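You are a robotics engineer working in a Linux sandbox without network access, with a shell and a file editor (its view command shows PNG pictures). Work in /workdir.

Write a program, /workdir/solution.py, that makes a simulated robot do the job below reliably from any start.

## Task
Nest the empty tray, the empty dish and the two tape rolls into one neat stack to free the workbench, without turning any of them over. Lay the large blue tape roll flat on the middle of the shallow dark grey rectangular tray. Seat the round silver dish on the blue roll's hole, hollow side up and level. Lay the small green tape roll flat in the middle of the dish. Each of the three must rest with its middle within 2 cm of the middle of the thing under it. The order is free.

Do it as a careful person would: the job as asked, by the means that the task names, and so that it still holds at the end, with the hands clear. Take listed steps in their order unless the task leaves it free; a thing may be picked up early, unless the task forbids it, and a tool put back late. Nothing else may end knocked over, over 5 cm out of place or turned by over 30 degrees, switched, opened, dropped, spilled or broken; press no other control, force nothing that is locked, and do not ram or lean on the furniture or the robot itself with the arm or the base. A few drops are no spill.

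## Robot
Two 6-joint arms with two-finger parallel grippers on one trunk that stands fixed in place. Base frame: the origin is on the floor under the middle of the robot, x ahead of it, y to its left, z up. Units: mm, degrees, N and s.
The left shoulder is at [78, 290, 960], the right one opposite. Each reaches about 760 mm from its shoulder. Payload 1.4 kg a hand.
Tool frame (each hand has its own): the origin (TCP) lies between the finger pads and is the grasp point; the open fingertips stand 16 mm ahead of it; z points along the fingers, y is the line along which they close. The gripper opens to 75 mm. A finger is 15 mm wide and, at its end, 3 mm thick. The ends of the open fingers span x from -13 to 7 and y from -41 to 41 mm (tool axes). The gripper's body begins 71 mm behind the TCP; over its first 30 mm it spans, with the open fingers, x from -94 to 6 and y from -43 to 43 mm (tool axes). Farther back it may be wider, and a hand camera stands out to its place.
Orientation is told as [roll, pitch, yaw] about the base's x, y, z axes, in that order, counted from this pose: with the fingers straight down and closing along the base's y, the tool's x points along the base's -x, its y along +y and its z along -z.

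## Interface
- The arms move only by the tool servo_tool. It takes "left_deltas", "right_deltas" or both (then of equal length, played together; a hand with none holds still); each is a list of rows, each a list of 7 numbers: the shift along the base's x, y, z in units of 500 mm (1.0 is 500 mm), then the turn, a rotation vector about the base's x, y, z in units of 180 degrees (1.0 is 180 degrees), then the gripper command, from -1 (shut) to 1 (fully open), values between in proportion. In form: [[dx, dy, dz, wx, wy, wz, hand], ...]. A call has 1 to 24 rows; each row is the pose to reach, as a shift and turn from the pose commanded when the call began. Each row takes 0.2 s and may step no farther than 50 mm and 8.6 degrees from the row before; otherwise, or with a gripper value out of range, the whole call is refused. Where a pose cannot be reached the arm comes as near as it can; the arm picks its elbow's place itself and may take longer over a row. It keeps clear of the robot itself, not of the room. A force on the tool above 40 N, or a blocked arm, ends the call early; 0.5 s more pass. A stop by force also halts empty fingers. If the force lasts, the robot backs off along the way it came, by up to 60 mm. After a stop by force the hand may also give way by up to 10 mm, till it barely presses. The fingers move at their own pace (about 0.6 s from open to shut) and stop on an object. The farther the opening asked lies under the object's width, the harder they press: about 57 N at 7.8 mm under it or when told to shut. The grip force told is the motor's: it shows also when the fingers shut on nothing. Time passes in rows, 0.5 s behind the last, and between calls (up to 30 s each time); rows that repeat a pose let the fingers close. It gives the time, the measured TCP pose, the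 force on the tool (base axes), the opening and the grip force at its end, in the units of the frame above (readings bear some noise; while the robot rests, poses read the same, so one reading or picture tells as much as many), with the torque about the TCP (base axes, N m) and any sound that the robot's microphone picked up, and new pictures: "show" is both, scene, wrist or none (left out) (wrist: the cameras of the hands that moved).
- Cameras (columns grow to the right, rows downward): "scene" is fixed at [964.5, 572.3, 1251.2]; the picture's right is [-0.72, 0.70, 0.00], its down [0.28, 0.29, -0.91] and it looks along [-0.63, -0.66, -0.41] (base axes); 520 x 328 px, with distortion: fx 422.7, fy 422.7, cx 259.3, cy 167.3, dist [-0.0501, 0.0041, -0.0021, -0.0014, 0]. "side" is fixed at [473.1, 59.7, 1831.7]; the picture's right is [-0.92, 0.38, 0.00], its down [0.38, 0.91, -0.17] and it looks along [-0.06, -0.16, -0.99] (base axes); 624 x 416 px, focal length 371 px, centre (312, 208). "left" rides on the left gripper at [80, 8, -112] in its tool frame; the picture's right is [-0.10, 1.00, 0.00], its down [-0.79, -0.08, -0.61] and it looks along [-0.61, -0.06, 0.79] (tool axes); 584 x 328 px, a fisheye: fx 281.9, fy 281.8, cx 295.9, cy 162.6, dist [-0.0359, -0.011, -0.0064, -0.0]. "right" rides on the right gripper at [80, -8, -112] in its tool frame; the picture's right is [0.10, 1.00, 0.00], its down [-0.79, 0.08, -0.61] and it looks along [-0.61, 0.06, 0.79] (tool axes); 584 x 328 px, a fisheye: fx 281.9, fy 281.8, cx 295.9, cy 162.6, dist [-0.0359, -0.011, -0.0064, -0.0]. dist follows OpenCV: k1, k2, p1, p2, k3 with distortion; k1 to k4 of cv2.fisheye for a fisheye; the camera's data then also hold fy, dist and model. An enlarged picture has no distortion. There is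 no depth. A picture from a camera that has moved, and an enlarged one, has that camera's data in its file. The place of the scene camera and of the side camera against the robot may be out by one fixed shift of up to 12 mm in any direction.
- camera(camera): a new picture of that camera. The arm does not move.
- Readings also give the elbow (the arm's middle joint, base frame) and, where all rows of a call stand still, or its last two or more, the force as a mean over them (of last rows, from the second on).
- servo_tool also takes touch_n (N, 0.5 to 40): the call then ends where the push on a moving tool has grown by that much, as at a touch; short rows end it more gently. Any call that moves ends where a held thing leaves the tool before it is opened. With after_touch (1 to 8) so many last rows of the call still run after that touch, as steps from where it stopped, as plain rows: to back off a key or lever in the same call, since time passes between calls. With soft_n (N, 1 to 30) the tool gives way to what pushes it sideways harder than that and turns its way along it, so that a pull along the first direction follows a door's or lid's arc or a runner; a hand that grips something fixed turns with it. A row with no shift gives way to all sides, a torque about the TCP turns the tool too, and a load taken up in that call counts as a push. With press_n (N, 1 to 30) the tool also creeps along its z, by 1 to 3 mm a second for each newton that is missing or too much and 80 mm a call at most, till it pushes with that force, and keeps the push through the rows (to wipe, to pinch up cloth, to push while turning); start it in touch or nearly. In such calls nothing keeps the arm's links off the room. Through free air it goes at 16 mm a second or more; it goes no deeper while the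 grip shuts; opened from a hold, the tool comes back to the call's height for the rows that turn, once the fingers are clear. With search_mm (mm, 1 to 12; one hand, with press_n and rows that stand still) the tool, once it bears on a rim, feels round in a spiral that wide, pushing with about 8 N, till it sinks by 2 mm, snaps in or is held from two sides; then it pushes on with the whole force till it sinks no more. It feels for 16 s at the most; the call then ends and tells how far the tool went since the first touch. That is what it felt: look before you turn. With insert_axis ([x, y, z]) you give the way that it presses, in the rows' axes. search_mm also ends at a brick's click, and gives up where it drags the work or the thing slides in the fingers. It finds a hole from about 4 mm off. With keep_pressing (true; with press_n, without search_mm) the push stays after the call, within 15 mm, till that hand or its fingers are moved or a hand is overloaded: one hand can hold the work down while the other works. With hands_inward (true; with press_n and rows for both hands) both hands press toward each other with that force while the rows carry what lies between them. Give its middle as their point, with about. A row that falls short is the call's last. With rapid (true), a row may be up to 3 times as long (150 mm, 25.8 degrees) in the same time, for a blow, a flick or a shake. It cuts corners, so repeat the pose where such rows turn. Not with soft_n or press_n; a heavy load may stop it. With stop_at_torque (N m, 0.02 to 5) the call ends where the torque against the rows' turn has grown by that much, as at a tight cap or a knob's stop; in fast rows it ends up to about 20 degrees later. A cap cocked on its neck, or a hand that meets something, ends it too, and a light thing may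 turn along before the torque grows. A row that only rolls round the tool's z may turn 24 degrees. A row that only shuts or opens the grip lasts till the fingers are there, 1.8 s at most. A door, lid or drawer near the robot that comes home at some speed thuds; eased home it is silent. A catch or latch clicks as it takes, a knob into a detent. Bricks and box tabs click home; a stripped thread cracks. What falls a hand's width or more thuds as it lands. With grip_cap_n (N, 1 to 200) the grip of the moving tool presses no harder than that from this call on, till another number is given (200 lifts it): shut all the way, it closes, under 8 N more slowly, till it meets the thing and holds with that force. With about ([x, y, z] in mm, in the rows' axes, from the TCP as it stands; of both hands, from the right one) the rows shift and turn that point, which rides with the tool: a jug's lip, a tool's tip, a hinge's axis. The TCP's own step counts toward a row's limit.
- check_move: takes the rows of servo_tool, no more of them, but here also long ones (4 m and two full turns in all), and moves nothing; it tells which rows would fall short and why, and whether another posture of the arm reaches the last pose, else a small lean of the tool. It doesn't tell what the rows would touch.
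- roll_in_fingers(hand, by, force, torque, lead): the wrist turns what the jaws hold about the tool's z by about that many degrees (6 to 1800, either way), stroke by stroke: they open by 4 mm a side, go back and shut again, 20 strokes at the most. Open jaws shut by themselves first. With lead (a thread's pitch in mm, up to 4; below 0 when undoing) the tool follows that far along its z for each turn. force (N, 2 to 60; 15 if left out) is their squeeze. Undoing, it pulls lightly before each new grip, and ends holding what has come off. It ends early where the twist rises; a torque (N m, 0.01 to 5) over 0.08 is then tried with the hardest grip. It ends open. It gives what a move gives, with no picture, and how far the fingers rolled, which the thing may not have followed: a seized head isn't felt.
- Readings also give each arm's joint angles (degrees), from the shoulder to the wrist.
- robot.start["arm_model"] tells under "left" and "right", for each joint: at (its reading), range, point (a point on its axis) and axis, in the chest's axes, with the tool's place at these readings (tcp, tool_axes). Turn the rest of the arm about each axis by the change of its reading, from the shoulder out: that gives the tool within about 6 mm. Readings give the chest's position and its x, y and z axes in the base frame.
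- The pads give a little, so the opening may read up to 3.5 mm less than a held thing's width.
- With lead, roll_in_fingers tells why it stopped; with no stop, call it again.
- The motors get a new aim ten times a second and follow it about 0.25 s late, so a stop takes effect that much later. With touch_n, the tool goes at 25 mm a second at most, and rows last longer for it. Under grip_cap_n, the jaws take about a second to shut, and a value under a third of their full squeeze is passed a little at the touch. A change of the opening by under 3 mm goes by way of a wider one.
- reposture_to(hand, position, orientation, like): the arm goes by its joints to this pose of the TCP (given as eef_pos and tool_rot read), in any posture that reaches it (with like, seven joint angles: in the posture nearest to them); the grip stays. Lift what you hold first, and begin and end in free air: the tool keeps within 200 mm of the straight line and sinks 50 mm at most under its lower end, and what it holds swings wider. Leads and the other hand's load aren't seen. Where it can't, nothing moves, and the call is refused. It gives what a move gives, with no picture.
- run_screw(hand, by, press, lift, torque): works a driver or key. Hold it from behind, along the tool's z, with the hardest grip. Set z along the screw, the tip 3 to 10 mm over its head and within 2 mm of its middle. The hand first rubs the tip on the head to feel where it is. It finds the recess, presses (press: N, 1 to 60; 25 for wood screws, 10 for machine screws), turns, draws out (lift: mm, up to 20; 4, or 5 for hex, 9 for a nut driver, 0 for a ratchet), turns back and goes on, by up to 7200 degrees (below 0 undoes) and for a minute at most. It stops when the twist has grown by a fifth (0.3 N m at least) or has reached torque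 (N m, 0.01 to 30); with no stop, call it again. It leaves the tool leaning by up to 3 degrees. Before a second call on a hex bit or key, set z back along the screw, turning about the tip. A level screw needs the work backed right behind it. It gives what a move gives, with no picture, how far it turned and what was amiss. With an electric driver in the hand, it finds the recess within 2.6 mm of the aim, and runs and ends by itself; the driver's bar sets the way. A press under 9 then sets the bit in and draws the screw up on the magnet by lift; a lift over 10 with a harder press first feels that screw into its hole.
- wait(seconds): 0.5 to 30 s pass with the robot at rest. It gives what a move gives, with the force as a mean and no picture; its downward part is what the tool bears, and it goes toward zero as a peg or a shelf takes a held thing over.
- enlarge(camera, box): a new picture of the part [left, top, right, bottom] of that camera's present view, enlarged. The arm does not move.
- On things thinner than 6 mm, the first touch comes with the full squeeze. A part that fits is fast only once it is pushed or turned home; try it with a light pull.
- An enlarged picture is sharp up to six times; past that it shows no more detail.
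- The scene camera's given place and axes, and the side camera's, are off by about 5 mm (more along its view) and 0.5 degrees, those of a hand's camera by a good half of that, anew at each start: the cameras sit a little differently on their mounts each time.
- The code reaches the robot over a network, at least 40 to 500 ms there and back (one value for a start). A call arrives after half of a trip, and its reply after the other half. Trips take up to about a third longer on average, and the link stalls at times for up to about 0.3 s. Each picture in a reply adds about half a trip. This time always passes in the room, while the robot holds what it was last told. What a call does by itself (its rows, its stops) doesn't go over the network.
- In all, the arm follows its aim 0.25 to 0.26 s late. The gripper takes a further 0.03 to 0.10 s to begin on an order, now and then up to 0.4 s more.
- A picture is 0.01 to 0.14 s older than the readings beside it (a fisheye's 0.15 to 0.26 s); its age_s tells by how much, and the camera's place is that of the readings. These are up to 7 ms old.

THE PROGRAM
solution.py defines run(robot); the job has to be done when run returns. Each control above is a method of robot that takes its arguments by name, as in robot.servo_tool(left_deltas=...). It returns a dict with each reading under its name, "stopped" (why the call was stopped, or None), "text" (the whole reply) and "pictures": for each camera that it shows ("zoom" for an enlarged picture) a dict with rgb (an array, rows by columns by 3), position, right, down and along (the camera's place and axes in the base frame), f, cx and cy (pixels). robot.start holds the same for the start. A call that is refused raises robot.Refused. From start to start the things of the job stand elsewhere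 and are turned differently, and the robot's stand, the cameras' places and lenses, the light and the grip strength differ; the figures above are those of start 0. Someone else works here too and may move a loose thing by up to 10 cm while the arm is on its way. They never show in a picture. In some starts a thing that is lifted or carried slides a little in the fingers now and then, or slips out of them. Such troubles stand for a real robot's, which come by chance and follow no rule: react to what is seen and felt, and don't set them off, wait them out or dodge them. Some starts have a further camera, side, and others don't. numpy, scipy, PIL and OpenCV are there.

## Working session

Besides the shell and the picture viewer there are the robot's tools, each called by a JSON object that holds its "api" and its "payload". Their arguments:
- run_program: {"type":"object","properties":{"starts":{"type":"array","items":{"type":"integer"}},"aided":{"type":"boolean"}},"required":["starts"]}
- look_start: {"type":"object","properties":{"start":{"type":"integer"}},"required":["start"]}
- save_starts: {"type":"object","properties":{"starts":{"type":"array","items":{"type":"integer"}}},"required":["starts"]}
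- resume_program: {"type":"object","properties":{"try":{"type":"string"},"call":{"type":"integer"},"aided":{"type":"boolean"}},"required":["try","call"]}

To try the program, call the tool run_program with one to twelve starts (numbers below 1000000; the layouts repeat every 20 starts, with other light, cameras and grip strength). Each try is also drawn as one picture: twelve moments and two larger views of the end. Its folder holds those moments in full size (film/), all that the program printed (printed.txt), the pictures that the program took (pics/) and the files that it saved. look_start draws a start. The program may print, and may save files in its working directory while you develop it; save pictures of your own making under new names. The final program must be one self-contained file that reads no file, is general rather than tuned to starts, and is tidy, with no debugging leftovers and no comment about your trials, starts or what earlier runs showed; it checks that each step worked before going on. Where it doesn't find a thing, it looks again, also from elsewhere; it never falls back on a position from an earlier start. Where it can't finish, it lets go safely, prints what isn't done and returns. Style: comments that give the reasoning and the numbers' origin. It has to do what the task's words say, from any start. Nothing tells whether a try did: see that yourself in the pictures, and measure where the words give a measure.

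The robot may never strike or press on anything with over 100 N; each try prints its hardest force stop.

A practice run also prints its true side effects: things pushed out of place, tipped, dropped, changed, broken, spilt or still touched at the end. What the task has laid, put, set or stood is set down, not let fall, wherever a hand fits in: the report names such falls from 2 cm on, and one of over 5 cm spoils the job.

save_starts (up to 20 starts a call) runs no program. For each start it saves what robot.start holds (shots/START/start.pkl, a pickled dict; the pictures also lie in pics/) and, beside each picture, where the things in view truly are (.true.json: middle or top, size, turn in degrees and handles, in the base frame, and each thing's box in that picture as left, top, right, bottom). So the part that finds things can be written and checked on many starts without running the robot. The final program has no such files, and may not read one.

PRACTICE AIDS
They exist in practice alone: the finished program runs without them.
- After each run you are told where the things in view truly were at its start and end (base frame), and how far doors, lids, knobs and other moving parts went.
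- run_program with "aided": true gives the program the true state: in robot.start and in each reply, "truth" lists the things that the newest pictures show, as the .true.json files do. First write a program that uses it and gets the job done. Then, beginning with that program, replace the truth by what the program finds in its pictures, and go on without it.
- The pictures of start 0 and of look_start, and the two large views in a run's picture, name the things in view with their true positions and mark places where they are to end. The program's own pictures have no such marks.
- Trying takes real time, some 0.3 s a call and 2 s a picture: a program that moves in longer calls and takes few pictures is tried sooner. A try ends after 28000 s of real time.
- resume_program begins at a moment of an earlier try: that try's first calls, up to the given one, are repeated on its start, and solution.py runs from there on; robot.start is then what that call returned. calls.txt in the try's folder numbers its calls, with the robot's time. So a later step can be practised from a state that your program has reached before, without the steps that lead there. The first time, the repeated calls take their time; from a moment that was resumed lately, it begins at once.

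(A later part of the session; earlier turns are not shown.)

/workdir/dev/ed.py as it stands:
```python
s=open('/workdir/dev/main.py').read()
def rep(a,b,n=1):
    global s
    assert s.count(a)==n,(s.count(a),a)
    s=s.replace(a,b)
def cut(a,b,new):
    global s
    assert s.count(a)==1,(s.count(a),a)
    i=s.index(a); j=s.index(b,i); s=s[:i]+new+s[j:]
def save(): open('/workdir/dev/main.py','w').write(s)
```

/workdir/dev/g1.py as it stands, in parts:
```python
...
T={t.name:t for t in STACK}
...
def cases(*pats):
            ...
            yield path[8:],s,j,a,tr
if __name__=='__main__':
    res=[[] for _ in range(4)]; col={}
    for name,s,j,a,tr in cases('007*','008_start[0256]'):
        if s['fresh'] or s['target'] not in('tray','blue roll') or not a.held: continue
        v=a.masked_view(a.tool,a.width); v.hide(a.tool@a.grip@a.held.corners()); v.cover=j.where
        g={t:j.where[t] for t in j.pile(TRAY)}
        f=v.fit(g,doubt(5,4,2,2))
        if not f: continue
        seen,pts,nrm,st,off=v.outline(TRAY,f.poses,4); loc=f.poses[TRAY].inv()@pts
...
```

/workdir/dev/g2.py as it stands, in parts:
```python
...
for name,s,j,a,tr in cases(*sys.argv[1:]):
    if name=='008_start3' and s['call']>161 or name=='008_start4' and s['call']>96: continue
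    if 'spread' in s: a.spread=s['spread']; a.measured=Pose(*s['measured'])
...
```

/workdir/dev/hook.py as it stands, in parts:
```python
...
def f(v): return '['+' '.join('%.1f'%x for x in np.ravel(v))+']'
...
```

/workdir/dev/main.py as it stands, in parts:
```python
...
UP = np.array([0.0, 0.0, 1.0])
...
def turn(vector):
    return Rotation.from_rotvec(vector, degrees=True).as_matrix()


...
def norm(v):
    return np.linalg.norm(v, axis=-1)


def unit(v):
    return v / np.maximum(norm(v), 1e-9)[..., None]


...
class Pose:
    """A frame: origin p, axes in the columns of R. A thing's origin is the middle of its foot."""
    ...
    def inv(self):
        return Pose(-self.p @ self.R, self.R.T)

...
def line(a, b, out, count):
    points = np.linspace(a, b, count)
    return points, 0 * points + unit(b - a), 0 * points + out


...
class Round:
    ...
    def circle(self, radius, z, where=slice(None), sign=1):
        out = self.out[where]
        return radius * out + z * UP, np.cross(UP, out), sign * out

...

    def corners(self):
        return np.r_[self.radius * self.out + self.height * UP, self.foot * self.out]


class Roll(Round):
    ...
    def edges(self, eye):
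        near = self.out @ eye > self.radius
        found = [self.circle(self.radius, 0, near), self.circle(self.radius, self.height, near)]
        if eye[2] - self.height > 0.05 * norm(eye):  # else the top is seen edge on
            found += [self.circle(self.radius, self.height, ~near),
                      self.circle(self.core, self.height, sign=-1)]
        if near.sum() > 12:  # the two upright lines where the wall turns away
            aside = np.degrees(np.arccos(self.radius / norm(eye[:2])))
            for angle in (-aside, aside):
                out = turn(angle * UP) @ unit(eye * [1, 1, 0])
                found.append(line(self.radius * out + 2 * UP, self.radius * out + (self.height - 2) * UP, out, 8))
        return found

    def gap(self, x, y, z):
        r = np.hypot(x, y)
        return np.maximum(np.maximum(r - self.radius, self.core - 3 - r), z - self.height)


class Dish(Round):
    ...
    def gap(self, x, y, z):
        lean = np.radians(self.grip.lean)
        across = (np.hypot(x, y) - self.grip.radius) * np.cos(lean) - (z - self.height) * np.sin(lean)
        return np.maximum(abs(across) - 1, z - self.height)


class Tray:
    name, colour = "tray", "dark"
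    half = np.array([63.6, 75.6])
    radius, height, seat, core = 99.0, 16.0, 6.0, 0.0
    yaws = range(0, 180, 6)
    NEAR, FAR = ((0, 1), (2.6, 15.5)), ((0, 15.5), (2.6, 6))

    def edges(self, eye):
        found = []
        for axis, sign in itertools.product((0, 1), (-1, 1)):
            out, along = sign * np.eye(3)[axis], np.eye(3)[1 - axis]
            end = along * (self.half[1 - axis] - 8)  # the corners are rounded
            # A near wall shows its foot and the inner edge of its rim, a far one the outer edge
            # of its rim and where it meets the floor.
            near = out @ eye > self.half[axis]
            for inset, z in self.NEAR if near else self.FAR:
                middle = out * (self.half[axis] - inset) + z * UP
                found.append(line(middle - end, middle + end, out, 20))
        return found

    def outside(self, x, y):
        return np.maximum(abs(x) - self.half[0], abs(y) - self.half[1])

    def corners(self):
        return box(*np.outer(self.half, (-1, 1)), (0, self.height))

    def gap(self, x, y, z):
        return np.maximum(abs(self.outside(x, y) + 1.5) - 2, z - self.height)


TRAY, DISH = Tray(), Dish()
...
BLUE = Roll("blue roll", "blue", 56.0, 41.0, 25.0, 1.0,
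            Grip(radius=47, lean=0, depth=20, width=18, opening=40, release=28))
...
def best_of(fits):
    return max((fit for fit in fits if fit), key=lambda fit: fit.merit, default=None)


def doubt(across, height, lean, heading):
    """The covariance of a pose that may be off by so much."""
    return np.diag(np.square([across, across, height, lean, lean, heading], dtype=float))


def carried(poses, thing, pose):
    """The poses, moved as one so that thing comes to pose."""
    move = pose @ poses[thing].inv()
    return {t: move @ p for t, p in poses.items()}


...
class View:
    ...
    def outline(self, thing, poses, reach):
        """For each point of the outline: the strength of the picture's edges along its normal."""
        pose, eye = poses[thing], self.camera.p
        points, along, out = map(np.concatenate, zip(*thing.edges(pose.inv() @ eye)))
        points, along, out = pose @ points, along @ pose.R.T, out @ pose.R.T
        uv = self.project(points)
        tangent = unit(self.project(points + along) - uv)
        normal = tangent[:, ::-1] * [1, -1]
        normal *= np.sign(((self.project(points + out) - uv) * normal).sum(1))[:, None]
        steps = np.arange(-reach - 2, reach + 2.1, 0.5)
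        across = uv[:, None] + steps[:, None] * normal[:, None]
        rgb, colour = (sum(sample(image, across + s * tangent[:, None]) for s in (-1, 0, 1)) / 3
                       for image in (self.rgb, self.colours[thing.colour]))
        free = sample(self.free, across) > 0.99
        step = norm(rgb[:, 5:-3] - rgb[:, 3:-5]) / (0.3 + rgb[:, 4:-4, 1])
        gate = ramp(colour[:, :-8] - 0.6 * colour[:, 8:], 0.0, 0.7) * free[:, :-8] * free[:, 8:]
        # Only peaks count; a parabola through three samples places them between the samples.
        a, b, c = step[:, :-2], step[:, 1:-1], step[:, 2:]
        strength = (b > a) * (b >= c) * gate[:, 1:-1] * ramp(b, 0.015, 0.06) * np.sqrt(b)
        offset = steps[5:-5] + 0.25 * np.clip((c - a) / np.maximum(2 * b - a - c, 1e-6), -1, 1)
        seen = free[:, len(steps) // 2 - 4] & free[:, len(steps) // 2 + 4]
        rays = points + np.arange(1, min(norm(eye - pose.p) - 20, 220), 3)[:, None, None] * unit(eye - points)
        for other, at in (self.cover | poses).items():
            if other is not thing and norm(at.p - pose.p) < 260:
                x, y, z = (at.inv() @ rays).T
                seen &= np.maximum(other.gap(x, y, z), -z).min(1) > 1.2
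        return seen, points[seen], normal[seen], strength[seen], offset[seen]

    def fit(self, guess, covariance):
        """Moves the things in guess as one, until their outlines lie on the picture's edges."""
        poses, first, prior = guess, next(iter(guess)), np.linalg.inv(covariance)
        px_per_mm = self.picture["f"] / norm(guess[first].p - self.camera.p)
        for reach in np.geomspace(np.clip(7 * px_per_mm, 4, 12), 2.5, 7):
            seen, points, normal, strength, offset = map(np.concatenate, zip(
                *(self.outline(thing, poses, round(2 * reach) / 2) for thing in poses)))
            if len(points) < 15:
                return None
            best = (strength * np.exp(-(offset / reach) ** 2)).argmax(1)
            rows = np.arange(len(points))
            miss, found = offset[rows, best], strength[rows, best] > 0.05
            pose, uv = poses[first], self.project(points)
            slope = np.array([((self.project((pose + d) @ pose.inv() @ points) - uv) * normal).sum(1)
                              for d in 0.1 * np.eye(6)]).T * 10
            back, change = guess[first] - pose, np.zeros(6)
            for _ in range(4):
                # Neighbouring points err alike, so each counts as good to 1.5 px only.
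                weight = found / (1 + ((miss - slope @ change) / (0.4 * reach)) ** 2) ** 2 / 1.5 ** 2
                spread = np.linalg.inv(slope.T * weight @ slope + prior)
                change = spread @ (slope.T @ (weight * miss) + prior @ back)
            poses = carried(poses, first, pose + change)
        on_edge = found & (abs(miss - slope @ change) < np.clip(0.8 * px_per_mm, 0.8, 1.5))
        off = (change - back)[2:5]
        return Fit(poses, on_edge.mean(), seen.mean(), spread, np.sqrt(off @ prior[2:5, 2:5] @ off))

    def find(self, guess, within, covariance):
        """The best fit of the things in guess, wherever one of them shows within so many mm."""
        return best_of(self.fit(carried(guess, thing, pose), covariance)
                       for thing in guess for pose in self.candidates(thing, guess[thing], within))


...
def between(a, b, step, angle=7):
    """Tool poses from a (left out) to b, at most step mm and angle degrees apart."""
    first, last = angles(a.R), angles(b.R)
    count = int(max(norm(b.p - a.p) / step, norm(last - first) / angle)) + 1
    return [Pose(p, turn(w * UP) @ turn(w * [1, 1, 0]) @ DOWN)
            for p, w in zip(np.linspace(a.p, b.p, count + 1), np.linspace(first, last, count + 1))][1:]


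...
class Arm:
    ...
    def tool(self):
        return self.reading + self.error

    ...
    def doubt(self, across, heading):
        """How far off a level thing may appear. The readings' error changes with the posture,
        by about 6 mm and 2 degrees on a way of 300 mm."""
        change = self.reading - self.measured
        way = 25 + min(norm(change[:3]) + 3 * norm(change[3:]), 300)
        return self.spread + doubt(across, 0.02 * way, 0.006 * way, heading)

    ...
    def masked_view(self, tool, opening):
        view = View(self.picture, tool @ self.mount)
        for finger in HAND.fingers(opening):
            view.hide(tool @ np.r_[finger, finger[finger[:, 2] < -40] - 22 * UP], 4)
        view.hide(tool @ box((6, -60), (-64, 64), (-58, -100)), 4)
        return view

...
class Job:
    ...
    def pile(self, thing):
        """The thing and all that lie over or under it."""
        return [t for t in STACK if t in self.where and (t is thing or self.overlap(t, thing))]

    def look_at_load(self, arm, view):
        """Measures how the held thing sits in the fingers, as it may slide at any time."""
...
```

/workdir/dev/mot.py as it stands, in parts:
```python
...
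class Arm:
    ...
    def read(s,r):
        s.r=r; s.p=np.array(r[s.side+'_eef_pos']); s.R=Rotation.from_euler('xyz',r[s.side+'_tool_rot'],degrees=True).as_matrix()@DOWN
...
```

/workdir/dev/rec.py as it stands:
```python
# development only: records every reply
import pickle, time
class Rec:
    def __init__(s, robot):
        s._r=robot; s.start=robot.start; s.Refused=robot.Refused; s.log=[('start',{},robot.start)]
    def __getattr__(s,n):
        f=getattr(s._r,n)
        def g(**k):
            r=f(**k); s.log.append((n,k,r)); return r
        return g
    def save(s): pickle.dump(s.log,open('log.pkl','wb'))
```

View /workdir/dev/a.png

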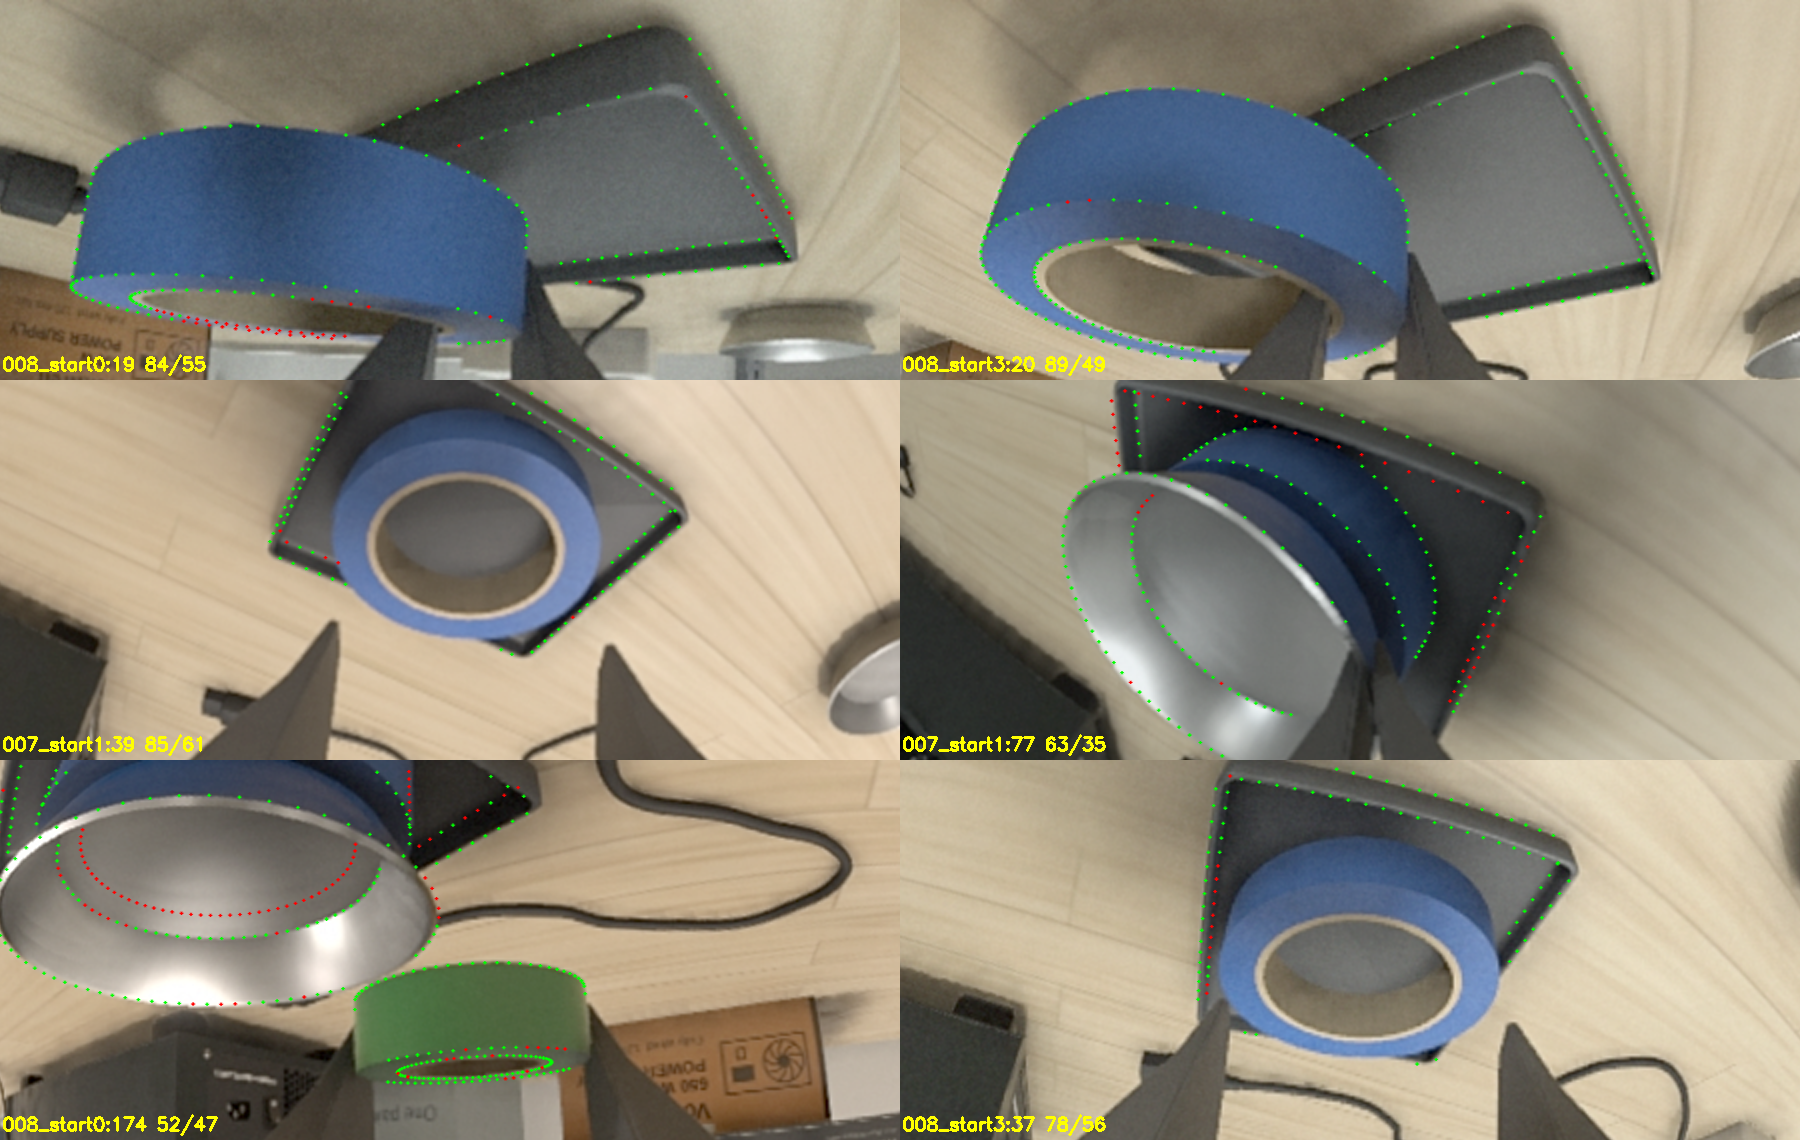

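```bash
cd /workdir/dev && python3 - <<'E'
from ed import *
cut("    NEAR, FAR =","    def corners(self):\n        return box",'''    rounding = 6.0  # of its corners
    PAR = [1.0, 15.5, 0.0]

    def edges(self, eye):
        """Its silhouette: the foot of the near walls, the rim of the far ones, corners between."""
        quarter = Round.out[1:18:4] @ turn(-2.5 * UP).T @ turn(2.5 * UP).T
        middles, out = [], []
        for k in range(4):
            normals = quarter @ turn(90 * k * UP).T
            corner = np.r_[np.sign(normals[0, :2]) * (self.half - self.rounding), 0]
            side = Round.out[18 * k]
            middles += [*np.linspace(2 * (corner @ side) * side - corner, corner, 16), *[corner] * 5]
            out += [*[side] * 16, *normals]
        out = np.array(out)
        points = middles + self.rounding * out
        near = ((eye - points) * out).sum(1) > 0
        found = [(points + np.where(near, self.PAR[0], self.PAR[1])[:, None] * UP - self.PAR[2] * out * near[:, None], np.cross(UP, out), out)]
        for i in np.flatnonzero(near != np.roll(near, 1)):
            aside = unit(np.cross(UP, eye - middles[i]))
            aside *= np.sign(aside @ out[i])
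            foot = middles[i] + self.rounding * aside
            found.append(line(foot + 3 * UP, foot + (self.height - 3) * UP, aside, 5))
        return found

    def outside(self, x, y):
        return np.maximum(abs(x) - self.half[0], abs(y) - self.half[1])

''')
rep("quarter = Round.out[1:18:4] @ turn(-2.5 * UP).T @ turn(2.5 * UP).T\n        middles","middles")
rep("normals = quarter @","normals = Round.out[1:18:4] @")
rep('''                seen &= np.maximum(other.gap(x, y, z), -z).min(1) > 1.2
''','''                floor = (other is DISH) & (np.hypot(x, y) < DISH.foot) & (z < DISH.seat - 2)
                seen &= ~((z > -1) & (floor | (other.gap(x, y, z) < 1.2))).any(1)
''')
rep("if eye[2] - self.height > 0.05 * norm(eye):  # else the top is seen edge on\n            found += [self.circle(self.radius, self.height, ~near),\n                      self.circle(self.core, self.height, sign=-1)]",
'''# Seen nearly edge on, the top is too thin for its colour to show, except at the sides.
        wide = abs(np.cross(self.out, unit(eye))[:, 2]) + 5 * (eye[2] - self.height) / norm(eye) > 1.1
        found += [self.circle(self.radius, self.height, ~near & wide),
                  self.circle(self.core, self.height, wide, sign=-1)]''')
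save()
E
cat > g4.py <<'E'
from g1 import *
from hook import f
V=[]
for name,s,j,a,tr in cases('007*','008_start[023456]'):
    if name=='008_start3' and s['call']>61 or name=='008_start4' and s['call']>50: continue
    if s['target'] not in('tray','blue roll') or TRAY not in j.pile(T[s['target']]) or a.held is DISH or BLUE not in tr: continue
    v=a.masked_view(a.tool,a.width)
    if a.held:
        try: j.look_at_load(a,v)
        except Setback: print('noload',name,s['call']); continue
        b=a.tool@a.grip
    else:
        v.cover=dict(j.where); b=v.fit({BLUE:j.where[BLUE]},doubt(10,5,3,1)).poses[BLUE]; v.cover[BLUE]=b
    V.append((name,s['call'],v,j.where[TRAY],b,tr,a.error[5]))
def ev(show=False):
    E=[];S=[]
    for name,c,v,g,b,tr,_ in V:
        x=v.fit({TRAY:g},doubt(15,5,2,8))
        if x.merit<0.85: x=best_of([x,v.find({TRAY:g},40,doubt(15,5,2,8))])
        t=x.poses[TRAY]; rel=t.inv()@(b@(12.5*UP)); R=turn(tr[TRAY]['yaw']*UP) if 'yaw' in tr[TRAY] else None
        tl=(np.array(tr[BLUE]['centre'])-tr[TRAY]['centre']+[0,0,8.5])@R
        if R[:,0]@t.R[:,0]<0: tl*=[-1,-1,1]
        E.append(rel-tl); S.append(x.support)
        if show: print(name[-6:],c,'%d/%d'%(x.support*100,x.seen*100),f(E[-1]),end=' | ')
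    return np.r_[np.percentile(S,[5,50]),np.mean(S)*100,np.percentile(np.abs(E),[50,90],axis=0).T.ravel()]
print(V[0][5][TRAY]); print(ev(True))
for r,half,par in [(4,0,[1,15.5,0]),(8,0,[1,15.5,0]),(6,0.4,[1,15.5,0]),(6,0,[0.3,15.5,0]),(6,0,[1,15.5,1]),(6,0,[2,15.5,0]),(6,0,[1,16,0]),(6,-.4,[1,15.5,0])]:
    TRAY.rounding=r; TRAY.half=np.array([63.6,75.6])+half; TRAY.PAR=par; print(r,half,par,ev())
E
python3 g4.py
```

```text
noload 008_start0 123
{'name': 'antistatic tray', 'centre': [530.0, -2.0, 788.0], 'size': [128.0, 152.0, 16.0], 'yaw': -174.0, 'tilt': 0, 'foot_top_z': [780.0, 796.0]}
start1 22 91/39 [-0.9 -1.7 -0.7] | start1 27 89/48 [-1.1 -0.1 0.4] | start1 34 98/53 [-0.5 0.1 -0.6] | start1 39 90/70 [-1.9 0.5 3.3] | start0 19 96/54 [-1.8 1.3 1.7] | start0 21 95/52 [-4.6 7.7 6.0] | start0 26 85/50 [-0.7 1.4 4.1] | start0 34 88/55 [0.2 0.4 -0.5] | start0 37 98/56 [-4.9 2.0 3.3] | start0 40 92/53 [-3.6 12.1 6.1] | start0 43 91/50 [-5.2 3.8 4.6] | start0 50 80/53 [-0.7 2.4 4.5] | start0 53 96/56 [-4.0 1.8 3.5] | start0 56 84/53 [-6.8 13.4 5.8] | start0 64 86/54 [-0.3 0.7 -0.0] | start0 67 92/56 [35.5 90.9 4.3] | start0 71 97/38 [7.1 -3.8 2.7] | start0 76 91/38 [6.7 -3.7 2.4] | start0 78 90/35 [7.5 -4.0 2.5] | start0 83 100/38 [6.8 -3.9 2.2] | start0 115 98/58 [1.5 0.5 0.1] | start0 117 94/53 [1.3 0.2 -0.7] | start0 128 85/68 [-0.2 -1.1 1.5] | start2 22 96/58 [3.1 1.1 2.1] | start2 25 81/51 [-1.1 0.5 -0.5] | start2 31 80/55 [1.3 1.3 -0.8] | start2 36 90/74 [-1.3 -0.4 2.2] | start3 20 100/50 [-1.8 0.6 -0.0] | start3 25 84/48 [-7.9 8.9 5.9] | start3 32 95/52 [-0.7 0.8 -0.2] | start3 37 84/61 [0.2 1.7 1.6] | start4 17 100/52 [-1.6 -1.4 0.0] | start4 19 91/51 [-0.5 0.5 -0.0] | start4 21 95/48 [0.8 1.0 -0.8] | start4 27 88/56 [-0.0 0.3 -0.8] | start4 35 86/64 [-5.5 5.9 4.7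] | start5 20 100/57 [-2.3 -2.2 1.7] | start5 24 79/51 [2.5 0.5 -1.0] | start5 31 76/53 [2.3 -0.2 -1.2] | start5 35 94/89 [-0.8 -0.3 1.4] | start6 20 57/47 [10.7 -8.7 -0.1] | start6 22 92/70 [0.2 3.4 -0.3] | start6 29 77/56 [6.5 -5.5 6.1] | start6 32 54/46 [-11.3 16.6 7.5] | start6 35 84/61 [8.5 4.9 5.9] | start6 37 73/52 [6.7 9.8 6.1] | start6 43 76/53 [6.8 5.5 4.5] | start6 47 88/57 [0.8 0.6 0.2] | start6 51 98/54 [0.0 -0.6 0.0] | start6 57 96/60 [-0.7 -0.5 -0.5] | start6 62 91/88 [2.1 -0.7 2.3] | [ 0.75  0.91 88.84  1.82  7.47  1.37  8.9   1.71  5.88]
4 0 [1, 15.5, 0] [ 0.69  0.94 91.07  1.34  6.74  1.24  6.51  1.38  5.28]
8 0 [1, 15.5, 0] [ 0.73  0.87 86.63  2.14  8.7   1.6  10.74  2.24  5.56]
6 0.4 [1, 15.5, 0] [ 0.74  0.91 89.45  2.    7.2   1.76  8.85  2.2   6.11]
6 0 [0.3, 15.5, 0] [ 0.73  0.88 86.77  2.6   9.94  1.97 11.31  1.82  6.08]
6 0 [1, 15.5, 1] [ 0.7   0.94 91.44  0.73  6.27  0.78  5.96  1.1   4.48]
6 0 [2, 15.5, 0] [ 0.71  0.92 90.32  1.19  6.54  0.7   6.44  1.29  4.76]
6 0 [1, 16, 0] [ 0.71  0.88 86.53  2.28  8.61  1.78  8.95  2.21  6.24]
6 -0.4 [1, 15.5, 0] [ 0.76  0.9  88.81  1.28  7.61  0.91  8.44  1.36  5.65]
```

```bash
cd /workdir/dev && python3 - <<'E'
s=open('g4.py').read()
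s=s.replace("V.append((name,s['call'],v,j.where[TRAY],b,tr,a.error[5]))","""g=Pose(b@(12.5*UP)-(np.array(tr[BLUE]['centre'])-tr[TRAY]['centre']+[0,0,8.5]),turn(tr[TRAY]['yaw']*UP))
    V.append((name,s['call'],v,g,b,tr,a.error[5]))""")
s=s.replace("        if x.merit<0.85: x=best_of([x,v.find({TRAY:g},40,doubt(15,5,2,8))])\n","")
s=s[:s.index("print(V[0]")]+'''
if __name__=='__main__':
  import multiprocessing as mp
  def one(p):
    r,hx,hy,*par=p; TRAY.rounding=r; TRAY.half=np.array([hx,hy]); TRAY.PAR=par; return p,ev()
  P=[(r,64+h,76+h,zf,zt,i) for r in (3,4.5) for h,zt in ((-.4,15.5),(0,15.7)) for zf,i in ((0,1),(0,2),(0,3),(1,1),(1,2),(0.5,1.5))]
  for p,e in mp.Pool(2).imap(one,P): print(p,e)
'''
open('g4.py','w').write(s)
E
OMP_NUM_THREADS=1 timeout 550 python3 g4.py
```

```text
noload 008_start0 123
(3, 63.6, 75.6, 0, 15.5, 1) [ 0.78  0.94 91.53  0.83  2.66  0.58  2.59  0.64  2.25]
(3, 63.6, 75.6, 0, 15.5, 2) [ 0.75  0.93 90.8   0.9   2.46  0.72  1.78  0.66  2.35]
(3, 63.6, 75.6, 0, 15.5, 3) [ 0.69  0.83 82.05  1.52  2.63  0.77  2.96  0.68  2.27]
(3, 63.6, 75.6, 1, 15.5, 1) [ 0.79  0.93 91.75  0.57  2.27  0.54  2.03  0.62  2.37]
(3, 63.6, 75.6, 1, 15.5, 2) [ 0.69  0.83 82.42  1.43  2.84  0.78  2.87  0.68  2.4 ]
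(3, 63.6, 75.6, 0.5, 15.5, 1.5) [ 0.76  0.93 90.74  0.73  1.9   0.67  2.29  0.63  3.07]
(3, 64, 76, 0, 15.7, 1) [ 0.79  0.94 92.5   1.07  2.83  1.01  2.57  0.63  3.02]
(3, 64, 76, 0, 15.7, 2) [ 0.74  0.93 91.03  1.08  2.34  0.71  2.3   0.64  3.34]
(3, 64, 76, 0, 15.7, 3) [ 0.66  0.83 82.06  1.29  2.9   0.93  2.52  0.71  3.32]
(3, 64, 76, 1, 15.7, 1) [ 0.78  0.93 91.17  0.85  2.36  0.89  2.69  0.81  3.22]
(3, 64, 76, 1, 15.7, 2) [ 0.66  0.85 84.06  0.93  2.48  0.76  2.56  0.64  3.5 ]
(3, 64, 76, 0.5, 15.7, 1.5) [ 0.77  0.94 91.61  0.92  1.96  0.71  2.59  0.7   3.43]
(4.5, 63.6, 75.6, 0, 15.5, 1) [ 0.79  0.94 92.78  0.75  2.41  0.51  2.22  0.75  1.96]
(4.5, 63.6, 75.6, 0, 15.5, 2) [ 0.75  0.94 91.02  0.82  2.49  0.54  2.2   0.58  2.37]
(4.5, 63.6, 75.6, 0, 15.5, 3) [ 0.67  0.86 85.18  1.31  3.07  0.93  2.5   0.67  2.1 ]
(4.5, 63.6, 75.6, 1, 15.5, 1) [ 0.8   0.96 93.45  0.53  2.18  0.53  2.3   0.62  2.6 ]
(4.5, 63.6, 75.6, 1, 15.5, 2) [ 0.72  0.88 87.86  1.22  2.99  0.94  2.52  0.61  2.65]
(4.5, 63.6, 75.6, 0.5, 15.5, 1.5) [ 0.77  0.94 91.8   0.74  2.22  0.47  1.99  0.61  2.4 ]
(4.5, 64, 76, 0, 15.7, 1) [ 0.8   0.96 92.51  1.32  2.94  0.9   2.12  0.61  2.64]
(4.5, 64, 76, 0, 15.7, 2) [ 0.75  0.94 91.89  0.97  2.13  0.61  1.6   0.56  2.78]
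(4.5, 64, 76, 0, 15.7, 3) [ 0.66  0.88 85.48  1.28  2.98  0.79  1.97  0.69  3.11]
(4.5, 64, 76, 1, 15.7, 1) [ 0.81  0.96 93.54  0.6   1.98  0.63  1.79  0.59  2.71]
(4.5, 64, 76, 1, 15.7, 2) [ 0.73  0.9  88.22  0.96  2.31  0.74  2.71  0.59  3.02]
(4.5, 64, 76, 0.5, 15.7, 1.5) [ 0.78  0.94 92.94  0.82  2.67  0.55  1.7   0.57  2.73]
```

```bash
cd /workdir/dev && python3 - <<'E'
from ed import *
rep("half = np.array([63.6, 75.6])","half = np.array([63.9, 75.9])")
rep("    rounding = 6.0  # of its corners\n    PAR = [1.0, 15.5, 0.0]\n","    rounding = 4.5  # of its corners\n")
rep("        found = [(points + np.where(near, self.PAR[0], self.PAR[1])[:, None] * UP - self.PAR[2] * out * near[:, None], np.cross(UP, out), out)]\n",
"""        points += np.where(near[:, None], UP - out, (self.height - 0.3) * UP)  # the foot is bevelled
        found = [(points, np.cross(UP, out), out)]
""")
rep("(self.height - 3) * UP, aside, 5))","(self.height - 3) * UP, aside, 8))")
save()
E
cat > g5.py <<'E'
from g4 import *
import multiprocessing as mp
def weak(v,g,C):
    x=v.fit(g,C)
    return x
def refit(v,g,C):
    x=v.fit(g,C); w,e=np.linalg.eigh(x.spread); d=e[:,-1]/norm(e[:3,-1])
    return best_of([x]+[v.fit(g,C,carried(x.poses,TRAY,x.poses[TRAY]+k*d)) for k in(-8,8)])
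def one(m):
    rng=np.random.default_rng(0); E=[]; bad=[]
    for name,c,v,g,b,tr,_ in V:
        for k in range(3):
            g2=g+rng.normal(size=6)*[3,3,2,1,1,1.5]; x=m(v,{TRAY:g2},doubt(15,5,2,8)); t=x.poses[TRAY]
            E.append(t.inv()@b.p-g.inv()@b.p)
            if norm(E[-1][:2])>4: bad.append('%s:%d %.0f s%d'%(name[-1],c,norm(E[-1][:2]),x.support*100))
    return np.percentile(np.abs(E),[50,90],axis=0).T.ravel(),bad
for r in mp.Pool(2).map(one,[weak,refit]): print(r)
E
python3 - <<'E'
from ed import *
rep("def fit(self, guess, covariance):","def fit(self, guess, covariance, start=None):")
rep("poses, first, prior = guess, next","poses, first, prior = start or guess, next")
save()
E
OMP_NUM_THREADS=1 timeout 550 python3 g5.py
```

```text
noload 008_start0 123
(array([1.02, 4.64, 0.86, 2.69, 0.73, 3.69]), ['0:19 6 s92', '0:26 6 s66', '0:34 9 s63', '0:50 6 s94', '0:53 7 s87', '0:53 5 s87', '0:56 4 s84', '0:64 8 s87', '0:67 6 s62', '3:25 8 s67', '5:20 16 s98', '5:20 17 s83', '5:20 12 s96', '6:20 5 s80', '6:20 6 s68', '6:22 8 s70', '6:22 8 s31', '6:29 9 s41', '6:29 6 s36', '6:29 10 s55', '6:32 6 s54', '6:32 4 s81'])
(array([0.87, 4.63, 0.86, 2.87, 0.69, 3.51]), ['0:19 6 s92', '0:26 8 s88', '0:34 9 s63', '0:50 6 s94', '0:53 7 s87', '0:53 5 s87', '0:64 8 s87', '0:67 5 s73', '0:83 6 s100', '0:117 7 s91', '3:25 8 s67', '5:20 16 s98', '5:20 17 s83', '5:20 12 s96', '6:20 5 s80', '6:20 6 s68', '6:22 10 s71', '6:22 7 s35', '6:29 9 s41', '6:29 19 s46'])
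```

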